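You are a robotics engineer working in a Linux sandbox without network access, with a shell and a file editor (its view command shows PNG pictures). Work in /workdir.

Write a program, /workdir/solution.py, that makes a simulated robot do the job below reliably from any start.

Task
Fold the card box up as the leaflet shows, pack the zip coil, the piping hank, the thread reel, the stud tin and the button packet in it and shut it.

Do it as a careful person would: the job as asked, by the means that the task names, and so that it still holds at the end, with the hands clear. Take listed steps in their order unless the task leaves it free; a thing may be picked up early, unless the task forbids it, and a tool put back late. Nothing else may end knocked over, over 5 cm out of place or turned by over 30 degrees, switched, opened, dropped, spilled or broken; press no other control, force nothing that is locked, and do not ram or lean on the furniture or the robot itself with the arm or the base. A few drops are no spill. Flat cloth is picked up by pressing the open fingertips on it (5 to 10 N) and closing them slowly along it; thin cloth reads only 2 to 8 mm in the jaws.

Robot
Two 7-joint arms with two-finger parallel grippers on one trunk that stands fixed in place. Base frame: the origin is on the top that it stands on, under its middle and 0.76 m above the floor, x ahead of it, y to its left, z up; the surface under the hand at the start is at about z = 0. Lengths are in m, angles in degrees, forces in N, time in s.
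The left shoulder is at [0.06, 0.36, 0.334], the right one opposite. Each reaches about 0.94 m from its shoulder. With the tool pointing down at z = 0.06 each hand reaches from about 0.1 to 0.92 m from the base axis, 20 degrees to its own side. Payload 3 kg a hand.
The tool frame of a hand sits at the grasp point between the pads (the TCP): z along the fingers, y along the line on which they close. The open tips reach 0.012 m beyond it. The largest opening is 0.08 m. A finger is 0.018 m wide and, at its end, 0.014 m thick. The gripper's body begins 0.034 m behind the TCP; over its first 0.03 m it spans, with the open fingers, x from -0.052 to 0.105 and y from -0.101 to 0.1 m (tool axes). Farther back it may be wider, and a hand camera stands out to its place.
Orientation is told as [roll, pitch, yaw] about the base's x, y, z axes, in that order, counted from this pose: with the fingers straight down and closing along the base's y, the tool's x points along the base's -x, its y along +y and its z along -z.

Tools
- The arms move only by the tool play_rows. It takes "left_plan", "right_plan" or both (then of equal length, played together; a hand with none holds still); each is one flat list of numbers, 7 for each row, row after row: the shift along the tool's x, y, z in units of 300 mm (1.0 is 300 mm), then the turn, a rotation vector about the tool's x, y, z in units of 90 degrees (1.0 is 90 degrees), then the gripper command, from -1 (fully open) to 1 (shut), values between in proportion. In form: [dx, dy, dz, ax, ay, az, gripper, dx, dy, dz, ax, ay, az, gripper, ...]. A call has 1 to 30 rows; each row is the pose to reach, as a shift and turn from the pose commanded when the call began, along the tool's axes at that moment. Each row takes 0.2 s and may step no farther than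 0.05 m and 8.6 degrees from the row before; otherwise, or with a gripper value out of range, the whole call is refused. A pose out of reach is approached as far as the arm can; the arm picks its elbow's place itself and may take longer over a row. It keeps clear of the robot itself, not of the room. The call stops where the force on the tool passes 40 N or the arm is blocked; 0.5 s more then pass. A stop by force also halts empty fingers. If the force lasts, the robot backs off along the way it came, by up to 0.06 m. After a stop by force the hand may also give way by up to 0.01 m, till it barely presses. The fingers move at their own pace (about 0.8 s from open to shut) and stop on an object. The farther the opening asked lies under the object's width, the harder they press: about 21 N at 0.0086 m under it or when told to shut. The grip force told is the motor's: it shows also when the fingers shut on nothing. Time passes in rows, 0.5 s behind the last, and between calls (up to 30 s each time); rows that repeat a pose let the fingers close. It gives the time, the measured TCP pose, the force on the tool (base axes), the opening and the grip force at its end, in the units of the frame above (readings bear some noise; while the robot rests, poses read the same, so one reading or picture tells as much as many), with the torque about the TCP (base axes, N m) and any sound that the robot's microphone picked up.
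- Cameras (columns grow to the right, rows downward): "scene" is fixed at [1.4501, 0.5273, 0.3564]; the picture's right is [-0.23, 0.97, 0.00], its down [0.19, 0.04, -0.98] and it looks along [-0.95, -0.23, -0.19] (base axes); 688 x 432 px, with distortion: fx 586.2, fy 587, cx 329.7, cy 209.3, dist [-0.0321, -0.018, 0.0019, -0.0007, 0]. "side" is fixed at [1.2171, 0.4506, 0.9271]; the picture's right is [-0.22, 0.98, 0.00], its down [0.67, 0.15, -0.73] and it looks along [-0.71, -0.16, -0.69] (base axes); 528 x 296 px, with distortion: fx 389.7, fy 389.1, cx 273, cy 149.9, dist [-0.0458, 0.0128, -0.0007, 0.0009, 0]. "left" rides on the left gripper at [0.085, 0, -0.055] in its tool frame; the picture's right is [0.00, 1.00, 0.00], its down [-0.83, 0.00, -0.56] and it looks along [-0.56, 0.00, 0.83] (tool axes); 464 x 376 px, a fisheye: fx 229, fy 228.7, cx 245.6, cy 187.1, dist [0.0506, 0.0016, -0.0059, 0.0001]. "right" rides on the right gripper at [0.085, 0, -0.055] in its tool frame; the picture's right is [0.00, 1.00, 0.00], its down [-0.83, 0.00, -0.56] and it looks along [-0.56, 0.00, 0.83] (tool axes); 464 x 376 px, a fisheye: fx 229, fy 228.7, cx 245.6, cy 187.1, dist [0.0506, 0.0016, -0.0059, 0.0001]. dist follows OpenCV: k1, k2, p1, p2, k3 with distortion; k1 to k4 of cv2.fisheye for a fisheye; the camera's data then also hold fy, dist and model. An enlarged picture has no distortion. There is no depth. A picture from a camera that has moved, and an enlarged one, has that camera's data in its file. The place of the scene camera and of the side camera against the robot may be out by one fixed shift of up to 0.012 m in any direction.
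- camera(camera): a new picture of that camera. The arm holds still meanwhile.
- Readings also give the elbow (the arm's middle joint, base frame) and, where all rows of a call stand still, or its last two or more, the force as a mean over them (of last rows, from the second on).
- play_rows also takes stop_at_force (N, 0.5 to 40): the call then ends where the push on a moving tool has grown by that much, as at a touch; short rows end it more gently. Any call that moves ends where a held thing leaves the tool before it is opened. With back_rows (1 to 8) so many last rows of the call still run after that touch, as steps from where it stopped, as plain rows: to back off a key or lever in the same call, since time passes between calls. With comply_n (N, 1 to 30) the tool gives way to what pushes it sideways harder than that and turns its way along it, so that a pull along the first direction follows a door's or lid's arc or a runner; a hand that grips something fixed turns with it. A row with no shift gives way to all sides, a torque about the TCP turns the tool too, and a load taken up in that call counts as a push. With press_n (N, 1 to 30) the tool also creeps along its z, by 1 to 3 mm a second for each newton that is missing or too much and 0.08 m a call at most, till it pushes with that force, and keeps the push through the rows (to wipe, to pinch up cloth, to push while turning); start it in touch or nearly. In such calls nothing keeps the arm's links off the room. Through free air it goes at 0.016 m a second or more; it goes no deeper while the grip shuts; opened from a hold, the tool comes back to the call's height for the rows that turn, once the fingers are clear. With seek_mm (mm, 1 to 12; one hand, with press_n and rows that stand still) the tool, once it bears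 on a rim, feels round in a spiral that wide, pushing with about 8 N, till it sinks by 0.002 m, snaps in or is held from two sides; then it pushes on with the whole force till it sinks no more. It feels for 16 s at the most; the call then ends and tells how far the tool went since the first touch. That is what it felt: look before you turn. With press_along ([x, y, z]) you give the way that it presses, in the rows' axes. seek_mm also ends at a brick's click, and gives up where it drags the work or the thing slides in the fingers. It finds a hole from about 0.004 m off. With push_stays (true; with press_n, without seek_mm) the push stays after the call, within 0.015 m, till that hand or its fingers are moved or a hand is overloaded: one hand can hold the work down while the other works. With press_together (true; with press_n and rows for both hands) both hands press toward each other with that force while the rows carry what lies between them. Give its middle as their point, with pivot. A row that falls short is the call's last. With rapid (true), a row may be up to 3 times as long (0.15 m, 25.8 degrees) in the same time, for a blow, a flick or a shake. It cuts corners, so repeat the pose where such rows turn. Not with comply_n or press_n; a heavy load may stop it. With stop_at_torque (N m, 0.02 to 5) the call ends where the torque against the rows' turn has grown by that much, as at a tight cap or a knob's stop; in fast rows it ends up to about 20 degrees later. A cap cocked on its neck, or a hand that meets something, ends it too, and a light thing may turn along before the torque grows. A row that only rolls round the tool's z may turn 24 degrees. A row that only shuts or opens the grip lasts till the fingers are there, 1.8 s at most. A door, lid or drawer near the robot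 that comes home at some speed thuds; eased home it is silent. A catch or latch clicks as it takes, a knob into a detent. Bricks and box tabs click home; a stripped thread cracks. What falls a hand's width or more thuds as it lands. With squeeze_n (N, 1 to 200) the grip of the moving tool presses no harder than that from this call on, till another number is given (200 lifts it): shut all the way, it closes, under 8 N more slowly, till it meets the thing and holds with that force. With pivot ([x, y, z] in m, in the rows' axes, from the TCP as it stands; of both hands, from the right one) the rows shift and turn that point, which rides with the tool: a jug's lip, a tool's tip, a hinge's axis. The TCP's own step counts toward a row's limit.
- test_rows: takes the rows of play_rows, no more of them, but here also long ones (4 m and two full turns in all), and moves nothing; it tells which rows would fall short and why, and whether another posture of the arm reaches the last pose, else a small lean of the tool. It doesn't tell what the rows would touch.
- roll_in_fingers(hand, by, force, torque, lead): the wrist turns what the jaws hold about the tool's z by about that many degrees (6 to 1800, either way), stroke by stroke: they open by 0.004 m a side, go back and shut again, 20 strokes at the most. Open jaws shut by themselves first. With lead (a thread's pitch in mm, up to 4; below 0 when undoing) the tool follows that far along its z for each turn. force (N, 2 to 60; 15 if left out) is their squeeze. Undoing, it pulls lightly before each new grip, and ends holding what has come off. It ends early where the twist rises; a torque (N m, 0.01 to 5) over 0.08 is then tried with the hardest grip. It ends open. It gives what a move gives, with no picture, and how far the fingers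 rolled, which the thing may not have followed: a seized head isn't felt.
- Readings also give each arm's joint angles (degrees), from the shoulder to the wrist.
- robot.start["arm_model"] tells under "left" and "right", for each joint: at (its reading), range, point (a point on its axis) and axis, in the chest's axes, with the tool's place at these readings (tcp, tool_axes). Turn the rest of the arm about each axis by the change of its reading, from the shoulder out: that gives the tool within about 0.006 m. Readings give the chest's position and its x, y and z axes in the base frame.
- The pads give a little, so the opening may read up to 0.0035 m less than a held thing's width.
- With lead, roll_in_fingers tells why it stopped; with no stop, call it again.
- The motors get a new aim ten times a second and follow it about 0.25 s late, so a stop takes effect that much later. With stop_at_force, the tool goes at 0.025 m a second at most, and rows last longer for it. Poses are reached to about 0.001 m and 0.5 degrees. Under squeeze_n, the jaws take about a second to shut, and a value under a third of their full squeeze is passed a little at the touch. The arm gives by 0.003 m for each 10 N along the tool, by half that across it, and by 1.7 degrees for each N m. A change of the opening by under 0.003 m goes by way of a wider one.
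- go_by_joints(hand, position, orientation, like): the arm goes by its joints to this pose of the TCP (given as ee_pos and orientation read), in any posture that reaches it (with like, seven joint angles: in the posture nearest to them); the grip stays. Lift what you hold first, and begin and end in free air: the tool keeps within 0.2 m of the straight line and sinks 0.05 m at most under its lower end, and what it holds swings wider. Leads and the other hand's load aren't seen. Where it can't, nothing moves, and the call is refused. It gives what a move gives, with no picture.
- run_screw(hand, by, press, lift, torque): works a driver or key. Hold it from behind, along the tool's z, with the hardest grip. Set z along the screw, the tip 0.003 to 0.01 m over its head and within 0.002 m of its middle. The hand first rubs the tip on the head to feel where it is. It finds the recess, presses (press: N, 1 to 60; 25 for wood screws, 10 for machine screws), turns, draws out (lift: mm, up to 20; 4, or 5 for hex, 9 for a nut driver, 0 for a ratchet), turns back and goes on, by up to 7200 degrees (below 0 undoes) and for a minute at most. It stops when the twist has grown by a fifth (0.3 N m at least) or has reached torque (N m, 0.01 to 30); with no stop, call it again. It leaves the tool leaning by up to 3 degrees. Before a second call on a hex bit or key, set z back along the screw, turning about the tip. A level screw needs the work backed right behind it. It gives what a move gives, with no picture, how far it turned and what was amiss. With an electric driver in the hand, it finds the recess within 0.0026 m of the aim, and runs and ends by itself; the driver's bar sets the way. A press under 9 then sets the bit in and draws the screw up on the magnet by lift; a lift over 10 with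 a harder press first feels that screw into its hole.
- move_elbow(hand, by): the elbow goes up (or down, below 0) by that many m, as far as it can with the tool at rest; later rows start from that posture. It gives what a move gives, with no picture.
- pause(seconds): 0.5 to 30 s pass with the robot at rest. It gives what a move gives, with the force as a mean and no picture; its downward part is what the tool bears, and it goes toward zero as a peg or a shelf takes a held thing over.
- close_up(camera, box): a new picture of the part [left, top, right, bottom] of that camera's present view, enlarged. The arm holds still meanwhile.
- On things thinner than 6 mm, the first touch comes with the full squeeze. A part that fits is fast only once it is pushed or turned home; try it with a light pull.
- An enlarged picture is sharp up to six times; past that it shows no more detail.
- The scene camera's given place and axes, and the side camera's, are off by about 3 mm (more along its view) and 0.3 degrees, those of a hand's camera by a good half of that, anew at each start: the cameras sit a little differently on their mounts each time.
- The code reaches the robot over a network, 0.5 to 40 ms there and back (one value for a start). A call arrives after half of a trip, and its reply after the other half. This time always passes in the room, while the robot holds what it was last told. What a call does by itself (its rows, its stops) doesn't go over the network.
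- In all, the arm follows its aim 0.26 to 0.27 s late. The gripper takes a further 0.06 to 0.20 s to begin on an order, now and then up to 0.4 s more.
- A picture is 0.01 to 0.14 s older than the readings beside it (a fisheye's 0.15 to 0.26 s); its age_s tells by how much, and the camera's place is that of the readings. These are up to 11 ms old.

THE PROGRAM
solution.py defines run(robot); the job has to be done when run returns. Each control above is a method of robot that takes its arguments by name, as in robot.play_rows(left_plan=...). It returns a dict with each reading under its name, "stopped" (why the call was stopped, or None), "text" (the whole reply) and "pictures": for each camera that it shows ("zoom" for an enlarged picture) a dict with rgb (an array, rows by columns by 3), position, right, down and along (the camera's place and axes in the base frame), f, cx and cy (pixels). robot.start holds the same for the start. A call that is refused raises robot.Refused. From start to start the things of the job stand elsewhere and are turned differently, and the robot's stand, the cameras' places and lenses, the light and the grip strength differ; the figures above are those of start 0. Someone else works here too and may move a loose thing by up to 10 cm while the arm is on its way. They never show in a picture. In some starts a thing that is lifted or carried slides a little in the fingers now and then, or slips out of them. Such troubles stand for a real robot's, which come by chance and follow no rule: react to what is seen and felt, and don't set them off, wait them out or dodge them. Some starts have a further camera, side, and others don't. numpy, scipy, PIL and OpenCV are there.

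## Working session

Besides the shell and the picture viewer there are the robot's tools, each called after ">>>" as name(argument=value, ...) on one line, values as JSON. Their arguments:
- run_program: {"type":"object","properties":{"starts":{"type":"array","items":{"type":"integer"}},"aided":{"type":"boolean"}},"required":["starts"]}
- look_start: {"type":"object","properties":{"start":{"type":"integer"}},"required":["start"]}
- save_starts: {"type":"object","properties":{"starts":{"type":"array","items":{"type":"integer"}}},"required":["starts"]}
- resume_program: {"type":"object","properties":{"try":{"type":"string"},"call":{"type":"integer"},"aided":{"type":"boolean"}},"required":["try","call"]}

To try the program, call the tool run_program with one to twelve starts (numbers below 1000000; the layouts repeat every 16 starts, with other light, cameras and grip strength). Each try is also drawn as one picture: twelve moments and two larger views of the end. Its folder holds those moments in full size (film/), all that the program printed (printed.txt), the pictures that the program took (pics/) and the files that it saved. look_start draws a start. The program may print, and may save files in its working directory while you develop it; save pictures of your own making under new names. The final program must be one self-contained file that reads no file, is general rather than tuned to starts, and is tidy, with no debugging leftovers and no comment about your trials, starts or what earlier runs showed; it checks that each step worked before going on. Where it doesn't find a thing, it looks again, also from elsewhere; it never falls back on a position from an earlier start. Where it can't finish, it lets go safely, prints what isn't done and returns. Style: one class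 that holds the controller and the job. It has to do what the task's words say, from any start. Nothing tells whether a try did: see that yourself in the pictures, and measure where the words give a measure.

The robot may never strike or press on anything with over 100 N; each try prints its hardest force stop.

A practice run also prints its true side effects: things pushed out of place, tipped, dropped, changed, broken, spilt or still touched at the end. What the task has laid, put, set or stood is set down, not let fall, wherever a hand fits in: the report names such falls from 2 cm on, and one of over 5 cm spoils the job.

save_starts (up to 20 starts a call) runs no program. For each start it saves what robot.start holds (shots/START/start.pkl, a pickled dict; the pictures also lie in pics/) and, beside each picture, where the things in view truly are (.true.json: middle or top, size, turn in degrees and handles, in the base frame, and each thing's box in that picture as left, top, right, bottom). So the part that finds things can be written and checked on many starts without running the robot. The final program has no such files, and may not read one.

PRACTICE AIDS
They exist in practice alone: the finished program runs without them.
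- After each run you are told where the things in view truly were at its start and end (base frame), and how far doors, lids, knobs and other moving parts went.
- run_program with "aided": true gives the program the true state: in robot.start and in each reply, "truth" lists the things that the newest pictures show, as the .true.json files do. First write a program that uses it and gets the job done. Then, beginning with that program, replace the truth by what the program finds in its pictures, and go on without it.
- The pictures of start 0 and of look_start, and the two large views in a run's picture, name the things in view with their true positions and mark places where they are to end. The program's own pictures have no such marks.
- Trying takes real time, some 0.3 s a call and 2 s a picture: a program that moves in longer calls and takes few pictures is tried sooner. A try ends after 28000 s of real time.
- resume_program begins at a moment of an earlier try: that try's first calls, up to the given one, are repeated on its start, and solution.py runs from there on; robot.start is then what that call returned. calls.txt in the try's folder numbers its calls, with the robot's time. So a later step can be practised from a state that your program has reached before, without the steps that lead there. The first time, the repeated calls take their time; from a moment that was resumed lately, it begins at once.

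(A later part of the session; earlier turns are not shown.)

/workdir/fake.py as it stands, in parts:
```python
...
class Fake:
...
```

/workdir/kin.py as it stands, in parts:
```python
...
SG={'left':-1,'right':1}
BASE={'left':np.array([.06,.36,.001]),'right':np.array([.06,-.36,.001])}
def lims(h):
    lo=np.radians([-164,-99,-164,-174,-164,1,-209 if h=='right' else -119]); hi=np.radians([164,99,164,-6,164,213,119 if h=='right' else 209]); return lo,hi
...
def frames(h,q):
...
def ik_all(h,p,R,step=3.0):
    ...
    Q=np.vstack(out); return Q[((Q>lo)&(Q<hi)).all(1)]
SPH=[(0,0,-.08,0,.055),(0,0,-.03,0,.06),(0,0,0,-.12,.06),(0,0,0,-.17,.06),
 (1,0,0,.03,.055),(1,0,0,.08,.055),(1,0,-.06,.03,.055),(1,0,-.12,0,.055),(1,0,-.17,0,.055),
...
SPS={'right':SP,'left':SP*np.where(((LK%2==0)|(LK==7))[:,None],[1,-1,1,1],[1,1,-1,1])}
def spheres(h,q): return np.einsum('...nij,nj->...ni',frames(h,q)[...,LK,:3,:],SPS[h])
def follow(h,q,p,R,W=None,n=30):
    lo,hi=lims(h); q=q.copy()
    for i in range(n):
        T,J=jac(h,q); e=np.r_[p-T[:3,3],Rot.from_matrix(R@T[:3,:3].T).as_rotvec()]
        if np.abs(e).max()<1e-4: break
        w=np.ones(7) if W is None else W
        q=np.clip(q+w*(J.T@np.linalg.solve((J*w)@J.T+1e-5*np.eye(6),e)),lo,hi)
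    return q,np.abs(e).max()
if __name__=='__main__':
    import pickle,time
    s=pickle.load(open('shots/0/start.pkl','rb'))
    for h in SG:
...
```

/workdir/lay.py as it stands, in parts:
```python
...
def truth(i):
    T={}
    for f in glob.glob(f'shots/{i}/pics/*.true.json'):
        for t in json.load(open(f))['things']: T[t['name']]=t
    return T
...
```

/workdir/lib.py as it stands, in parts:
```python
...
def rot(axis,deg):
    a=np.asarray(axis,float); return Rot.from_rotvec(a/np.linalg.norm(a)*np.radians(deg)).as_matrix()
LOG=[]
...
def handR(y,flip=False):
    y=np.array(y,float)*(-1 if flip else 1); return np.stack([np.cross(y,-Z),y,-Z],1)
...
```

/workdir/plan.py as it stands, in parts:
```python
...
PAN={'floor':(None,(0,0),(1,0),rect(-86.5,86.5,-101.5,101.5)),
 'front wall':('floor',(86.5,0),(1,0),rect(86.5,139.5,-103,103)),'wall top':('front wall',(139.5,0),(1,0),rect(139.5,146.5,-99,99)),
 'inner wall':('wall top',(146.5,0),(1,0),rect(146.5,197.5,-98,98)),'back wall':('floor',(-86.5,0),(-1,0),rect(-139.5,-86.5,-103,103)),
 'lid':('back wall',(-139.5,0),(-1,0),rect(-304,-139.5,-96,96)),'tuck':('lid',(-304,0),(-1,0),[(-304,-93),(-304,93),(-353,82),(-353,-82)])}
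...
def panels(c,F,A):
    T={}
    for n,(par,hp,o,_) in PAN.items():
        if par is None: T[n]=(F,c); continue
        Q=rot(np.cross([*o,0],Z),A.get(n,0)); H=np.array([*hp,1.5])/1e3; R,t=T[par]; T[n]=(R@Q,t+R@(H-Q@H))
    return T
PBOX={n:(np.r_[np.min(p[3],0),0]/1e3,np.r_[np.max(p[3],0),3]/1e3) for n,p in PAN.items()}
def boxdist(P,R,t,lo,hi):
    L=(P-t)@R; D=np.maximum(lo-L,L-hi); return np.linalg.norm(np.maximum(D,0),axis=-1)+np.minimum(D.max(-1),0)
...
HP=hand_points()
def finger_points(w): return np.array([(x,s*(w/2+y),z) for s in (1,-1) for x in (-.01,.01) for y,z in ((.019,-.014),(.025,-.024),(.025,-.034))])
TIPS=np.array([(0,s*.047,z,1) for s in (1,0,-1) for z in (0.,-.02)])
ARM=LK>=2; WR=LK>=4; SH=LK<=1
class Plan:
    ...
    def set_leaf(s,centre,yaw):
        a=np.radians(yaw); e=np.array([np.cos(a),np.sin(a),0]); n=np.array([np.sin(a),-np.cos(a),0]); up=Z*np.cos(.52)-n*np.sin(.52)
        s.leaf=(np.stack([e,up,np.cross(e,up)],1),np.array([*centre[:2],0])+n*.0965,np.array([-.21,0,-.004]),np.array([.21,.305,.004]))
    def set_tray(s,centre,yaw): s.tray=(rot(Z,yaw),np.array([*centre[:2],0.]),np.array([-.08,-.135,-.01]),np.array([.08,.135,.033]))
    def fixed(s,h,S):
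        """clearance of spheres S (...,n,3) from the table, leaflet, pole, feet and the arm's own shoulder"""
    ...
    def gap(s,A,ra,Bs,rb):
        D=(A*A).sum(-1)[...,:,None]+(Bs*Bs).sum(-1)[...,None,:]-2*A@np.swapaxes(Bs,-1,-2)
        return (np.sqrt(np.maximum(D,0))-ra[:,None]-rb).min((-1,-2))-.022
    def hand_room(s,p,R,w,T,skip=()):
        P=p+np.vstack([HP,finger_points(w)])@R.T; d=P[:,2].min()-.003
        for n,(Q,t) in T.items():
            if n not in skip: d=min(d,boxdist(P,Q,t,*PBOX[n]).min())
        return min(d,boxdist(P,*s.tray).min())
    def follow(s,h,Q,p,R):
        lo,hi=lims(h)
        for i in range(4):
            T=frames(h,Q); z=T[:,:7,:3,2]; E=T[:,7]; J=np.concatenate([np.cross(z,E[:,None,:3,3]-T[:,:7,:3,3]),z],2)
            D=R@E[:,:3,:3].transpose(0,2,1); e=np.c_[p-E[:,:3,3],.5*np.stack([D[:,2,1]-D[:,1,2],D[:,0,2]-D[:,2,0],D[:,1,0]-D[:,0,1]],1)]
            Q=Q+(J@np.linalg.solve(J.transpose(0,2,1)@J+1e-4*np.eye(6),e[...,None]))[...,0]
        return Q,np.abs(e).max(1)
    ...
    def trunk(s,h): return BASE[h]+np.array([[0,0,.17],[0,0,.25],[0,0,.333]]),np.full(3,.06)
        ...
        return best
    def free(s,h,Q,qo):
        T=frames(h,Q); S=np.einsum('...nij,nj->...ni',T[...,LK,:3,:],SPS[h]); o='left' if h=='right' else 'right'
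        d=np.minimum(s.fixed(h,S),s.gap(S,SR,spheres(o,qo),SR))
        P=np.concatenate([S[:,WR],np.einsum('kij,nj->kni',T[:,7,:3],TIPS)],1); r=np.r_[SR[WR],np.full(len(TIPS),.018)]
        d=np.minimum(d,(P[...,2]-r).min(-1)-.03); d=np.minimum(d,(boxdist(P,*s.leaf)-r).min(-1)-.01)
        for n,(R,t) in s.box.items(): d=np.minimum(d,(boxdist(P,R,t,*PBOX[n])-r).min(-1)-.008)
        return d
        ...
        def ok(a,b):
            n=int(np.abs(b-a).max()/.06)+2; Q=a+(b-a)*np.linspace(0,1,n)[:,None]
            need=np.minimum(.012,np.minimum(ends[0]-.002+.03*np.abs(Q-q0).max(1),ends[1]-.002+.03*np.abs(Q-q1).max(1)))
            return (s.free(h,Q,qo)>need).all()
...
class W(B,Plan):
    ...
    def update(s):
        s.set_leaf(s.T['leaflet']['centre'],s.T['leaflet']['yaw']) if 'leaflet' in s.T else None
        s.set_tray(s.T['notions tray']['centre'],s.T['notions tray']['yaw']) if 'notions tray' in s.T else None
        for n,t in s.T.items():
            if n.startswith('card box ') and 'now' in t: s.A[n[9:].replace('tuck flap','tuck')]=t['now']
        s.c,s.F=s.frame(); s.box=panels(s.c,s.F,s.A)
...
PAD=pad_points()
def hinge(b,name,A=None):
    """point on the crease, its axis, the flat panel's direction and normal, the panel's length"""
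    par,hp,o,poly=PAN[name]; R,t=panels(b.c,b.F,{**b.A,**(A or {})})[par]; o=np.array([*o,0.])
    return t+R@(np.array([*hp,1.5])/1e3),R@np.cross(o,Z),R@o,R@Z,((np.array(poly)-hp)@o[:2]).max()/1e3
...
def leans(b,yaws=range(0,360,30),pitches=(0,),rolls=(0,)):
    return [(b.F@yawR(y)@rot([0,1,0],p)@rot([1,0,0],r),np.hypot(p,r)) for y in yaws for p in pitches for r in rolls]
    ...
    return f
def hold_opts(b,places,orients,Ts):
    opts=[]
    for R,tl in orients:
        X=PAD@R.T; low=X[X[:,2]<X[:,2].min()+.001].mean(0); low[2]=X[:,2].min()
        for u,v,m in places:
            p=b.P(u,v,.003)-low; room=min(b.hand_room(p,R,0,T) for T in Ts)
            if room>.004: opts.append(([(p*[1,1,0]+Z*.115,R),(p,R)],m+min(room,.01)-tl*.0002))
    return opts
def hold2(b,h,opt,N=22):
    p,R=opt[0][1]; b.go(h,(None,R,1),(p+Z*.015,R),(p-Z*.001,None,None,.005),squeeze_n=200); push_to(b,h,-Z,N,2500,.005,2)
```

```bash
cd /workdir
cat > ops.py <<'E'
from plan import *
def cloud():
    P=[]
    for s in (1,-1):
        for z in np.arange(.0123,-.0346,-.0015):
            out=.0145+np.clip((-.0055-z)*.55,0,.0105); inn=0. if z>-.0056 else out-.011; half=.009 if z>-.0056 else .01
            for y in np.linspace(inn,out,5): P+=[(half,s*y,z),(-half,s*y,z)]
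            for x in np.linspace(-half,half,5): P.append((x,s*out,z))
    return np.array(P)
FING=cloud()
def meet(X,p,a,T,name):
    """how far the points p+X move along a till they meet the panel"""
    Q,t=T[name]; lo,hi=PBOX[name]; L=(p+X-t)@Q; d=a@Q; d=np.where(np.abs(d)<1e-9,1e-9,d); u,v=(lo-L)/d,(hi-L)/d
    e,x=np.minimum(u,v).max(1),np.maximum(u,v).min(1); ok=e<=x
    return e[ok].min() if ok.any() else None
def lowest(X):
    k=X[:,2]<X[:,2].min()+.001; low=X[k].mean(0); low[2]=X[:,2].min(); return low,k
def rim(L,t): t=np.radians(t); return .0015+L*np.sin(t)-.0015*np.cos(t)
def flap_pose(b,name,R,al,t,t0,T=None):
    H,ax,d0,n0,L=hinge(b,name); X=FING@R.T; low,k=lowest(X); low+=d0*((X[k]-low)@d0).min()
    T=T or panels(b.c,b.F,{**b.A,name:t}); O=(H+ax*al)*[1,1,0]; r=L-.011
    z=rim(L,min(t,50))-min(rim(L,t0)-.0005,.009)
    if t>90: z=min(z,.0015+r*np.sin(np.radians(t)))
    if t<=120:
        p=O+d0*.1+Z*z-low; s=meet(X,p-Z*.0005,-d0,T,name); return None if s is None else p-d0*s
    p=O+d0*min(r*np.cos(np.radians(t)),0)*min(1,z/(.0015+r*np.sin(np.radians(t))))+Z*.1-low; s=meet(X,p,-Z,T,name); return None if s is None else p-Z*s
def above(p,z=.115): return p*[1,1,0]+Z*max(z,p[2]+.03)
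def flap_opts(b,name,al,t1,orients):
    t0=b.A[name]; H,ax,d0,n0,L=hinge(b,name); keys=[t0,45]+([90,t1] if t1>90 else []); Ts=[panels(b.c,b.F,{**b.A,name:t}) for t in keys]; opts=[]
    for R,tl in orients:
        P=[flap_pose(b,name,R,al,t,t0,T) for t,T in zip(keys,Ts)]
        if any(p is None for p in P): continue
        P[0]=P[0]+d0*.006; room=min(b.hand_room(p,R,0,T) for p,T in zip(P,Ts))
        if room>.002: opts.append(([(above(P[0]),R)]+[(p,R) for p in P],min(room,.01)-tl*.0002-(.008 if abs(R[:,1]@d0)>.7 else 0),al))
    return opts,Ts
def upright(b,name):
    H,ax,d0,n0,L=hinge(b,name)
    return [(rot(d0,t)@handR(d0,f),abs(t)) for f in (0,1) for t in (-40,-30,-15,0,15,30,40)]+[(rot(d0,t)@handR(ax,f),abs(t)) for f in (0,1) for t in (-15,-8,0,8,15)]
def side_jobs(b,name,t1=150):
    H,ax,d0,n0,L=hinge(b,name); jobs=[]; sg=np.sign(d0@b.F[:,1])
    for u in (-.06,0,.06):
        wo,Ts=flap_opts(b,name,u*(ax@b.F[:,0]),t1,upright(b,name))
        ho=hold_opts(b,[(u+du,sg*v,-abs(du)*.3) for du in ((0,) if u==0 else (0,-u*.4)) for v in (-.02,-.05,-.075,-.13)],leans(b,range(0,360,45),(-35,-20,0,20,35)),Ts)
        jobs.append((wo,ho))
    return jobs
def ear_state(b,name,t):
    side=PAN[name][0]; s=b.A[side]; return {**b.A,name:t,side:s+(max(s,90)-s)*np.interp(t,[0,15,60,120],[0,1,1,0])}
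def ear_pose(b,name,R,t,z=.024,r=.04):
    A=ear_state(b,name,t); H,ax,d0,n0,L=hinge(b,name,A); a=np.radians(t); d,n=d0*np.cos(a)+n0*np.sin(a),n0*np.cos(a)-d0*np.sin(a)
    X=FING@R.T; low,k=lowest(X); n=n*[1,1,0]; n/=np.linalg.norm(n); p=(H+d*r-n*.05)*[1,1,0]+Z*z-low
    s=meet(X,p,n,panels(b.c,b.F,A),name); return None if s is None else p+n*s
def ear_jobs(b,name,t1=160):
    t0=b.A[name]; keys=[t0,45,100,t1]; Ts=[panels(b.c,b.F,ear_state(b,name,t)) for t in keys]; wo=[]; n0=hinge(b,name)[3]*[1,1,0]
    for R,tl in leans(b,range(0,360,45),(-30,-15,0,15,30)):
        P=[ear_pose(b,name,R,t,.024+tl*.0002) for t in keys]
        if any(p is None for p in P): continue
        P[0]=P[0]-n0*.012; room=min(b.hand_room(p,R,0,T) for p,T in zip(P,Ts))
        if room>.002: wo.append(([(above(P[0]),R)]+[(p,R) for p in P],min(room,.01)-tl*.0003,.024+tl*.0002))
    H=b.F.T@(hinge(b,name)[0]-b.c); places=[(u,v,-np.hypot(u-H[0],v-H[1])*.03) for u in (-.115,-.05,.02,.06,.115,.17) for v in (-.065,0,.065) if .12<np.hypot(u-H[0],v-H[1])<.24]
    return [(wo,hold_opts(b,places,leans(b,range(0,360,60),(-35,-18,0,18,35)),Ts[::3]))]
def best_pair(b,jobs):
    best=None
    for wo,ho in jobs:
        for h,o in (('left','right'),('right','left')):
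            r=b.pair2(h,wo,ho)
            if r and (best is None or r[0]>best[0]): best=(*r,h,o)
    return best
E
python3 - <<'E'
s=open('/workdir/plan.py').read()
s=s.replace('''    def free(s,h,Q,qo):''','''    def scan(s,h,options,step=8.):
        """every posture that carries hand h through an option's poses: clearance, merit, option, joint path"""
        lo,hi=lims(h); Q=[]; I=[]
        for i,(poses,*_) in enumerate(options):
            q=ik_all(h,*poses[0][:2],step=step); q=q[(np.abs(q[:,2])<1.9)&(np.abs(q[:,4])<2.2)&(np.abs(q[:,0])<2.2)]; Q.append(q); I+=[i]*len(q)
        if not I: return None
        Q=np.vstack(Q); I=np.array(I); P=np.array([[w[0] for w in o[0]] for o in options]); R=np.array([[w[1] for w in o[0]] for o in options])
        sc=np.full(len(Q),.03); path=np.zeros((len(Q),0,7)); other=s.trunk('left' if h=='right' else 'right')
        for k in range(P.shape[1]):
            if k: Q,e=s.follow(h,Q,P[I,k],R[I,k]); sc=np.where(e>.003,-1,sc)
            m=np.minimum(Q-lo,hi-Q); m[:,3]=np.minimum(m[:,3]*2,-.6-Q[:,3]); S=spheres(h,Q).astype(np.float32)
            sc=np.minimum(np.minimum(sc,(m.min(1)-.06)*.15),np.minimum(s.fixed(h,S),s.gap(S,SR,*other)))
            path=np.concatenate([path,Q[:,None]],1); ok=sc>-.006; Q,I,sc,path=Q[ok],I[ok],sc[ok],path[ok]
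            if not len(Q): return None
        return sc,np.array([o[1] for o in options])[I]-.002*np.abs(path[:,0,2])-.002*np.abs(path[:,0,4])-.001*np.abs(path[:,0]-s.q[h]).sum(1),I,path
    def pair2(s,h,wo,ho,keep=14):
        o='left' if h=='right' else 'right'; A=s.scan(h,wo); Bb=A and s.scan(o,ho,14.)
        if not Bb: return None
        top=[]
        for j in np.argsort(-A[0]-A[1]):
            if all(np.abs(A[3][j,0]-A[3][k,0]).max()>.45 for k in top): top.append(j)
            if len(top)==keep: break
        SB=spheres(o,Bb[3][:,-1])[:,ARM].astype(np.float32); best=None
        for j in top:
            k=np.arange(len(SB)); cl=np.minimum(Bb[0],A[0][j])
            for S in spheres(h,A[3][j])[::-1].astype(np.float32):
                k=k[cl[k]+A[1][j]+Bb[1][k]+np.minimum(cl[k],0)*5>(best[0] if best else -.1)]
                if len(k): cl[k]=np.minimum(cl[k],s.gap(SB[k],SR[ARM],S,SR))
            if not len(k): continue
            v=cl[k]+A[1][j]+Bb[1][k]+np.minimum(cl[k],0)*5; i=k[v.argmax()]
            if best is None or v.max()>best[0]: best=(v.max(),cl[i],wo[A[2][j]],A[3][j,0],ho[Bb[2][i]],Bb[3][i,0])
        return best
    def free(s,h,Q,qo):''')
s=s.replace("""        for n,(Q,t) in T.items():
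            if n not in skip: d=min(d,boxdist(P,Q,t,*PBOX[n]).min())""","""        for n,(Q,t) in T.items():
            if n not in skip and Q[2,2]<.999: d=min(d,boxdist(P,Q,t,*PBOX[n]).min())""")
s=s.replace("""            p=b.P(u,v,.003)-low; room=min(b.hand_room(p,R,0,T) for T in Ts)
""","""            p=b.P(u,v,.003)-low; room=min(min(b.hand_room(p,R,0,T),min([1]+[boxdist(p+X[::9],Q,t,*PBOX[n]).min() for n,(Q,t) in T.items() if Q[2,2]<.999])) for T in Ts)
""")
open('/workdir/plan.py','w').write(s)
E
cat > mk.sh <<'E'
#!/bin/bash
cat kin.py lib.py plan.py ops.py $1 | grep -v -E '^from (kin|lib|plan|ops) import' | python3 -c "
import sys,re
s=sys.stdin.read(); s=re.sub(r\"if __name__=='__main__':\n(    .*\n)+\",'',s); open('solution.py','w').write(s)"
E
cat > t.py <<'E'
from ops import *
import fake,sys
b=W(fake.Fake(0)); b.set_tray((2,2),0); b.set_leaf((.4,-.16),180)
def setp(c,yaw,A): b.c=np.array([*c,0.]); b.F=rot(Z,yaw); b.A={n:0. for n in PAN}; b.A.update(A); b.box=panels(b.c,b.F,b.A)
for name,A,f in (('left side',{},side_jobs),('right side',{'left side':76},side_jobs),('right back ear',{'left side':76,'right side':76},ear_jobs),('left front ear',{'left side':76,'right side':76},ear_jobs)):
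    setp((.28,.22),15,A); t=time.time(); J=f(b,name); t1=time.time(); r=best_pair(b,J); print(name,[(len(a),len(c)) for a,c in J],'%.2f %.2f'%(t1-t,time.time()-t1),r and (round(r[0],3),round(r[1],3),r[-2]))
E
export OMP_NUM_THREADS=1; python3 t.py
```

```text
left side [(21, 250), (20, 124), (21, 250)] 2.81 3.02 (np.float64(0.015), np.float64(0.004), 'right')
right side [(21, 62), (20, 30), (21, 62)] 3.90 0.53 (np.float64(-0.0), np.float64(0.011), 'left')
right back ear [(4, 79)] 0.95 0.01 None
left front ear [(4, 108)] 1.31 0.38 (np.float64(0.018), np.float64(0.026), 'left')
```

```bash
cd /workdir; python3 - <<'E'
s=open('/workdir/plan.py').read()
a=s.index("    def hand_room("); b=s.index("    def follow(")
s=s[:a]+'''    def hand_room(s,p,R,w,T,skip=()):
        """clearance of the hand at the places p (...,3) from the table, the tray and the raised panels"""
        p=np.asarray(p); X=np.vstack([HP,finger_points(w)])@R.T; body=np.arange(len(X))<len(HP); d=p[...,2]+X[body,2].min()-.004
        for n,(Q,t,lo,hi) in [('tray',s.tray)]+[(n,(*x,*PBOX[n])) for n,x in T.items() if x[0][2,2]<.999 or x[1][2]>.002]:
            k=(X[:,2]+p[...,2].min()<t[2]+np.maximum(Q[2]*lo,Q[2]*hi).sum()+.012)&(body|(n not in skip))
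            if k.any(): d=np.minimum(d,boxdist(p[...,None,:]+X[k],Q,t,lo,hi).min(-1))
        return d
'''+s[b:]
s=s.replace("for y,z in ((.019,-.014),(.025,-.024),(.025,-.034))])","for y,z in ((0,.012),(.0145,.012),(0,-.005),(.0145,-.005),(.019,-.014),(.025,-.024),(.025,-.034))])")
a=s.index("def hold_opts("); b=s.index("def hold2(")
s=s[:a]+'''def hold_opts(b,places,orients,Ts):
    opts=[]; P=np.array([b.P(u,v,.003) for u,v,m in places])
    for R,tl in orients:
        X=PAD@R.T; low=X[X[:,2]<X[:,2].min()+.001].mean(0); low[2]=X[:,2].min()
        room=np.min([b.hand_room(P-low,R,0,T) for T in Ts],0)
        opts+=[([(p*[1,1,0]+Z*.115,R),(p,R)],pl[2]+min(r,.01)-tl*.0002) for p,r,pl in zip(P-low,room,places) if r>.004]
    return opts
'''+s[b:]
open('/workdir/plan.py','w').write(s)
s=open('/workdir/ops.py').read()
s=s.replace("b.hand_room(p,R,0,T) for p,T in zip(P,Ts)","b.hand_room(p,R,0,T,(name,name.replace('side','front ear'),name.replace('side','back ear'))) for p,T in zip(P,Ts)")
open('/workdir/ops.py','w').write(s)
E
export OMP_NUM_THREADS=1; python3 t.py; python3 -m cProfile -s tottime t.py | head -20
```

```text
left side [(21, 250), (20, 124), (21, 250)] 1.23 3.00 (np.float64(0.015), np.float64(0.004), 'right')
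right side [(21, 62), (20, 30), (21, 62)] 2.04 0.58 (np.float64(0.0), np.float64(0.011), 'left')
right back ear [(40, 79)] 0.99 0.10 None
left front ear [(40, 108)] 1.02 0.87 (np.float64(0.005), np.float64(0.006), 'right')
left side [(21, 250), (20, 124), (21, 250)] 1.77 4.27 (np.float64(0.015), np.float64(0.004), 'right')
right side [(21, 62), (20, 30), (21, 62)] 2.68 0.82 (np.float64(0.0), np.float64(0.011), 'left')
right back ear [(40, 79)] 1.44 0.15 None
left front ear [(40, 108)] 1.45 1.07 (np.float64(0.005), np.float64(0.006), 'right')
         4095855 function calls (4081332 primitive calls) in 14.712 seconds

   Ordered by: internal time

   ncalls  tottime  percall  cumtime  percall filename:lineno(function)
   113249    1.776    0.000    1.776    0.000 {method 'reduce' of 'numpy.ufunc' objects}
    31430    1.160    0.000    3.695    0.000 numeric.py:1556(cross)
     2056    1.092    0.001    3.290    0.002 kin.py:23(ik_all)
      400    1.046    0.003    1.266    0.003 plan.py:51(gap)
   188580    0.884    0.000    1.343    0.000 numeric.py:1420(normalize_axis_tuple)
     1976    0.782    0.000    2.925    0.001 plan.py:54(hand_room)
     9431    0.730    0.000    1.892    0.000 plan.py:21(boxdist)
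    94290    0.611    0.000    2.231    0.000 numeric.py:1482(moveaxis)
    19086    0.586    0.000    0.865    0.000 lib.py:6(rot)
      242    0.504    0.002    0.733    0.003 kin.py:52(spheres)
     1271    0.452    0.000    3.459    0.003 plan.py:14(panels)
```

```bash
cd /workdir; cat > t.py <<'E'
import numpy as np, lay, cv2
from scipy import ndimage as nd
from PIL import Image
from ops import *
def outline(polys,step=12):
    P=[]
    for p in polys:
        p=np.array(p,float)
        for a,b in zip(p,np.roll(p,-1,0)): n=int(np.linalg.norm(b-a)/step)+1; P+=list(a+(b-a)*np.arange(n)[:,None]/n)
    return np.array(P)/1e3
O=outline([[(200,-98),(200,98),(143,98),(143,150),(-143,150),(-281,143),(-353,82),(-353,-82),(-281,-143),(-143,-150),(143,-150),(143,-98)]])
def rd(P,c,yaw,h):
    a=np.radians(yaw); L=(P-c)@np.array([[np.cos(a),-np.sin(a)],[np.sin(a),np.cos(a)]]); D=np.abs(L)-h; return np.linalg.norm(np.maximum(D,0),axis=-1)+np.minimum(D.max(-1),0)
xs=np.arange(.12,.42,.01); ys=np.arange(.1,.385,.01); yw=np.arange(-100,61,5); C=np.stack(np.meshgrid(xs,ys,indexing='ij'),-1)
for i in range(16):
    T=lay.truth(i); b=T['card box']; lf=T['leaflet']
    tr=T.get('notions tray') or dict(centre=np.mean([T[n]['centre'] for n in ('zip coil','piping hank','thread reel','stud tin','button packet')],0),yaw=T['zip coil']['yaw'])
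    free=[];sp=[];sm=[]
    for y in yw:
        R=rot(Z,y)[:2,:2]; P=C[:,:,None]+O@R.T
        free.append(np.minimum(rd(P,np.array(tr['centre'][:2]),tr['yaw'],[.08,.135]).min(-1),rd(P,np.array(lf['centre'][:2]),lf['yaw'],[.21,.0965]).min(-1)))
        for s,out in ((1,sp),(-1,sm)):
            E=C[:,:,None]+np.array([(u,s*v) for u in (-.143,-.08,0) for v in (.06,.1,.14)])@R.T
            out.append(np.minimum(np.linalg.norm(E-[.06,.36],axis=-1).min(-1)-.085,np.linalg.norm(E,axis=-1).min(-1)-.06))
    free,sp,sm=map(np.array,(free,sp,sm)); k=(np.abs(yw-(b['yaw']-90)).argmin(),np.abs(xs-b['centre'][0]).argmin(),np.abs(ys-b['centre'][1]).argmin())
    ok=free>.002; ok[k]=True; L,_=nd.label(ok,np.ones((3,3,3))); ok=L==L[k]
    f=lambda m:''.join('%d'%min(9,int(np.ceil(np.sqrt(x.sum())))) if x.any() else '.' for x in m)
    print('%2d'%i,'free',f(ok),' S+',f(ok&(sp>0)),' both',f(ok&(sp>0)&(sm>0)))
print('       ',''.join('|' if y%30==0 else ' ' for y in yw),'(-90 -60 -30 0 30 60)')
E
python3 t.py
```

```text
 0 free 999999999999999999999999999999999  S+ 9999999999999999998632...........  both 9985321..1334433223211...........
 1 free 999999999999999999999999999999999  S+ 9999999999999999987632......12333  both 888652........22..1211.......2333
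 2 free 999999999999999999999999999999999  S+ 9999999999999999999843..1.......3  both 9999741.23455655565532..1.......3
 3 free 999999999999999999999999999999999  S+ 999999999999999999974666653221114  both 9997531.2334554444543455542111114
 4 free 999999999999999999999999999999999  S+ 999999999999999999875788888765555  both 999985334567777765554666777665555
 5 free 999999999999999999999999999999998  S+ 9999999999999999987531...........  both 888731...123343212...............
 6 free 999999999999999999999999999999988  S+ 999999999876544332224666543221...  both ........22............23321111...
 7 free 999999999999999999999999999999999  S+ 999999999999999999999999986455677  both 999999999999999999999999975445677
 8 free 999999999999999999999999999999999  S+ 999999999999999999766788887765555  both 889863345667766655434566776665555
 9 free 999999999999999999999999999999999  S+ 999999999999999999876899999986654  both 999867666666666654443578988886654
10 free 999999999999999999999999999999999  S+ 999999999999999988654788887765544  both 777741122345554311..2566766655544
11 free 999999999999999999999999999642...  S+ 999999999999999999999999864......  both 999999987777789999999999864......
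12 free 999999999999999999999999999999999  S+ 999999999999999999999999999999999  both 999998765667899999999888999899999
13 free 999999999999999999999999999999999  S+ 999999999999999999998765322....22  both 999999864333456677777765322....22
14 free 999999999999999999999999999999999  S+ 99999999999999999999998763...2145  both 99999997778899999999998663...2145
15 free 999999999999999999999999999999999  S+ 999999999999999999888999999998766  both 877689999998876554334689999998766
          |     |     |     |     |     | (-90 -60 -30 0 30 60)
```

```bash
cd /workdir; python3 - <<'E'
s=open('/workdir/kin.py').read()
s=s.replace("SPH=[(0,0,-.08",'''def cross(a,b): return np.stack([a[...,1]*b[...,2]-a[...,2]*b[...,1],a[...,2]*b[...,0]-a[...,0]*b[...,2],a[...,0]*b[...,1]-a[...,1]*b[...,0]],-1)
def dot(a,b): return np.einsum('...i,...i',a,b)
def ik_many(h,P,R,step):
    lo,hi=lims(h); g=np.arange(lo[6]+.1,hi[6],np.radians(step)); I=np.repeat(np.arange(len(P)),len(g)); q7=np.tile(g,len(P)); R=R[I]
    x7,y7,z7=-R[:,:,0],-R[:,:,1],R[:,:,2]; c7,s7=np.cos(q7)[:,None],np.sin(q7)[:,None]; x6=c7*x7-s7*y7; z6=s7*x7+c7*y7; y6=-z7
    V=BASE[h]+[0,0,.333]-(P[I]-.207*z7-.088*x6); L=np.sqrt(dot(V,V)); a,b=np.hypot(.316,.0825),np.hypot(.384,.0825); out=[]
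    with np.errstate(invalid='ignore'):
        q4=np.arccos((a*a+b*b-L*L)/(2*a*b))+np.arctan2(.316,.0825)+np.arctan2(.384,.0825)-2*np.pi
        th=np.arctan2(.0825,.384)+np.arccos((L*L+b*b-a*a)/(2*L*b)); vx,vy=dot(V,x6),dot(V,y6); d=np.arccos(-L*np.cos(th)/np.hypot(vx,vy))
        for e in (1,-1):
            q6=(np.arctan2(vx,vy)+e*d+0.5)%(2*np.pi)-0.5; c6,s6=np.cos(q6)[:,None],np.sin(q6)[:,None]
            z5=s6*x6+c6*y6; x5=c6*x6-s6*y6; x4=V-dot(V,z5)[:,None]*z5; x4/=np.sqrt(dot(x4,x4))[:,None]; z4=cross(x4,z5)
            q5=np.arctan2(-dot(x5,z4),dot(x5,x4)); c4,s4=np.cos(q4)[:,None],np.sin(q4)[:,None]; x3=c4*x4-s4*z5; z3=s4*x4+c4*z5
            for f in (1,-1):
                q2=f*np.arccos(z3[:,2]); q1=np.arctan2(f*z3[:,1],f*z3[:,0]); z2=np.stack([-np.sin(q1),np.cos(q1),0*q1],1)
                out.append(np.stack([q1,q2,np.arctan2(dot(x3,z2),dot(x3,cross(z2,z3))),q4,q5,q6,q7],1))
    Q=np.vstack(out); ok=((Q>lo)&(Q<hi)).all(1)&(np.abs(Q[:,[0,2,4]])<[2.2,1.9,2.2]).all(1); return Q[ok],np.tile(I,4)[ok]
SPH=[(0,0,-.08''')
s=s.replace("def spheres(h,q): return np.einsum('...nij,nj->...ni',frames(h,q)[...,LK,:3,:],SPS[h])","""SPM={h:np.einsum('nk,nj->kjn',np.eye(8)[LK],SPS[h]).reshape(32,-1).astype(np.float32) for h in SG}
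SR=SR.astype(np.float32)
def spheres(h,q):
    T=np.swapaxes(frames(h,q)[...,:3,:],-2,-3).astype(np.float32); return np.swapaxes((T.reshape(-1,32)@SPM[h]).reshape(*T.shape[:-2],-1),-1,-2)""")
open('/workdir/kin.py','w').write(s)
s=open('/workdir/plan.py').read()
a=s.index("        lo,hi=lims(h); Q=[]; I=[]\n        for i,(poses,*_) in enumerate(options):\n            q=ik_all(h,*poses[0][:2],step=step)"); b=s.index("        sc=np.full(len(Q),.03);")
s=s[:a]+'''        if not options: return None
        lo,hi=lims(h); P=np.array([[w[0] for w in o[0]] for o in options]); R=np.array([[w[1] for w in o[0]] for o in options]); Q,I=ik_many(h,P[:,0],R[:,0],step)
        if not len(Q): return None
'''+s[b:]
s=s.replace("np.concatenate([np.cross(z,E[:,None,:3,3]","np.concatenate([cross(z,E[:,None,:3,3]")
s=s.replace("Q=rot(np.cross([*o,0],Z),A.get(n,0))","Q=rot([o[1],-o[0],0],A.get(n,0))")
open('/workdir/plan.py','w').write(s)
s=open('/workdir/lib.py').read()
s=s.replace("    a=np.asarray(axis,float); return Rot.from_rotvec(a/np.linalg.norm(a)*np.radians(deg)).as_matrix()","    x,y,z=axis; n=(x*x+y*y+z*z)**.5; K=np.array([[0,-z,y],[z,0,-x],[-y,x,0]])/n; a=np.radians(deg); return np.eye(3)+np.sin(a)*K+(1-np.cos(a))*K@K")
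open('/workdir/lib.py','w').write(s)
E
cat > scan.py <<'E'
from ops import *
import fake,sys,pickle
b=W(fake.Fake(0)); b.set_tray((2,2),0); b.set_leaf((.4,-.14),180)
def setp(c,yaw,A): b.c=np.array([*c,0.]); b.F=rot(Z,yaw); b.A={n:0. for n in PAN}; b.A.update(A); b.box=panels(b.c,b.F,b.A)
def moved(J,c,F): return [tuple([([(c+F@p,F@R) for p,R in o[0]],*o[1:]) for o in os] for os in j) for j in J]
S={'left side':76,'right side':76}
OPS={'S-':('left side',{},side_jobs),'S+2':('right side',{'left side':76},side_jobs),'S+':('right side',{},side_jobs),'S-2':('left side',{'right side':76},side_jobs),
 'E+b':('right back ear',S,ear_jobs),'E-b':('left back ear',S,ear_jobs),'E+f':('right front ear',S,ear_jobs),'E-f':('left front ear',S,ear_jobs)}
XS=(.22,.26,.30,.34); YS=(.18,.24,.30,.36); YW=(-90,-65,-40,-15,10,35)
def scan(k,name,A,f):
    setp((0,0),0,A); J=f(b,name); t=time.time(); out=[]
    for x in XS[::-1]:
        row=''
        for yaw in YW:
            for y in YS[::-1]:
                r=best_pair(b,moved(J,np.array([x,y,0]),rot(Z,yaw))); row+='.' if not r or r[1]<-.004 else '-' if r[1]<.004 else (r[-2][0] if r[1]<.012 else r[-2][0].upper())
            row+=' '
        out.append('%.2f '%x+row)
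    print(k,'%.2fs each'%((time.time()-t)/96),'\n'+'\n'.join(out),flush=True)
if __name__=='__main__':
    for k in sys.argv[1:]: scan(k,*OPS[k])
E
export OMP_NUM_THREADS=1 OPENBLAS_NUM_THREADS=1; (python3 scan.py S- S+2 E+b E-b > w/s1.txt 2>&1 &) ; timeout 570 python3 scan.py S+ S-2 E+f E-f > w/s2.txt 2>&1; echo "yaw  -90  -65  -40  -15  10   35  (cols y=.36 .30 .24 .18)"; cat w/s1.txt w/s2.txt
```

```text
yaw  -90  -65  -40  -15  10   35  (cols y=.36 .30 .24 .18)
S- 0.87s each 
0.34 .RRR RRRR RRRR RRRR RRRR RRRR 
0.30 .rRR RRRR RRRR RRRR RRRR Rrrr 
0.26 .rRR rRRL RRRR RRRr RRrr rr-- 
0.22 .rrr rRRR RRRr RRRr Rrr. r..- 
S+2 0.42s each 
0.34 -LLL LLLL LLLL LLLL LLLL LLlR 
0.30 ..LL lLLL LLLL LLLL LLlL Lllr 
0.26 ..LL .LLL LLLL LLLL LLll Ll-- 
0.22 ..-- ..LL -lLL LLLR llll l-.. 
E+b 0.15s each 
0.34 LLLL LLLL LLLL Ll-r ..rr ..RR 
0.30 LLLL LLLL LLLL l.-r .... ...R 
0.26 LLLL LLLL L--- .... .... ...r 
0.22 LLLL LLLL l... .... .... ...r 
E-b 0.17s each 
0.34 -.-- ..rr .rRR RRRR RRRR RRRR 
0.30 .... ...r ..RR -rRR RRRR RRRR 
0.26 .... ...r ..-R .rRR RRRR RRRR 
0.22 .... .... ...- ...- .RRR RRrl 
S+ 0.72s each 
0.34 lLLL LLLL LLLL LLLL LLLL LLlR 
0.30 .LLL LLLL LLLL LLLL LLlL Ll-R 
0.26 .LLL LLLL LLLL LLLL LLll Ll-- 
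0.22 .-LL -LLL LlLL LLLR ll-l --.. 
S-2 0.43s each 
0.34 .RRR RRRR RRRR RRRR RRRR rrRR 
0.30 .rRR RRRR RRRR RRRr Rrr- rR.. 
0.26 .rRR rRRL RRRR RRRr r-.. .... 
0.22 .rrr rRRR RRRr Rrr- r... .... 
E+f 0.30s each 
0.34 RRRR rrrr llLl -llL -LLL LLLL 
0.30 rrRr Rrl. lll- llLl -lLL LLLL 
0.26 rrrr Lll- Lll- -lLL lLLL -LLL 
0.22 LL.- Lll- LlL. llLL llLL l--r 
E-f 0.31s each 
0.34 RRRR rrrr r-r. -r-L rrlL RLLL 
0.30 rRrr rrrr ---. rrrl rrrr RlLL 
0.26 rrrr r.-- -R-. rrr- rrlr RlLL 
0.22 .-r- rr.- r--r rrr. rLLr LLLL 
```

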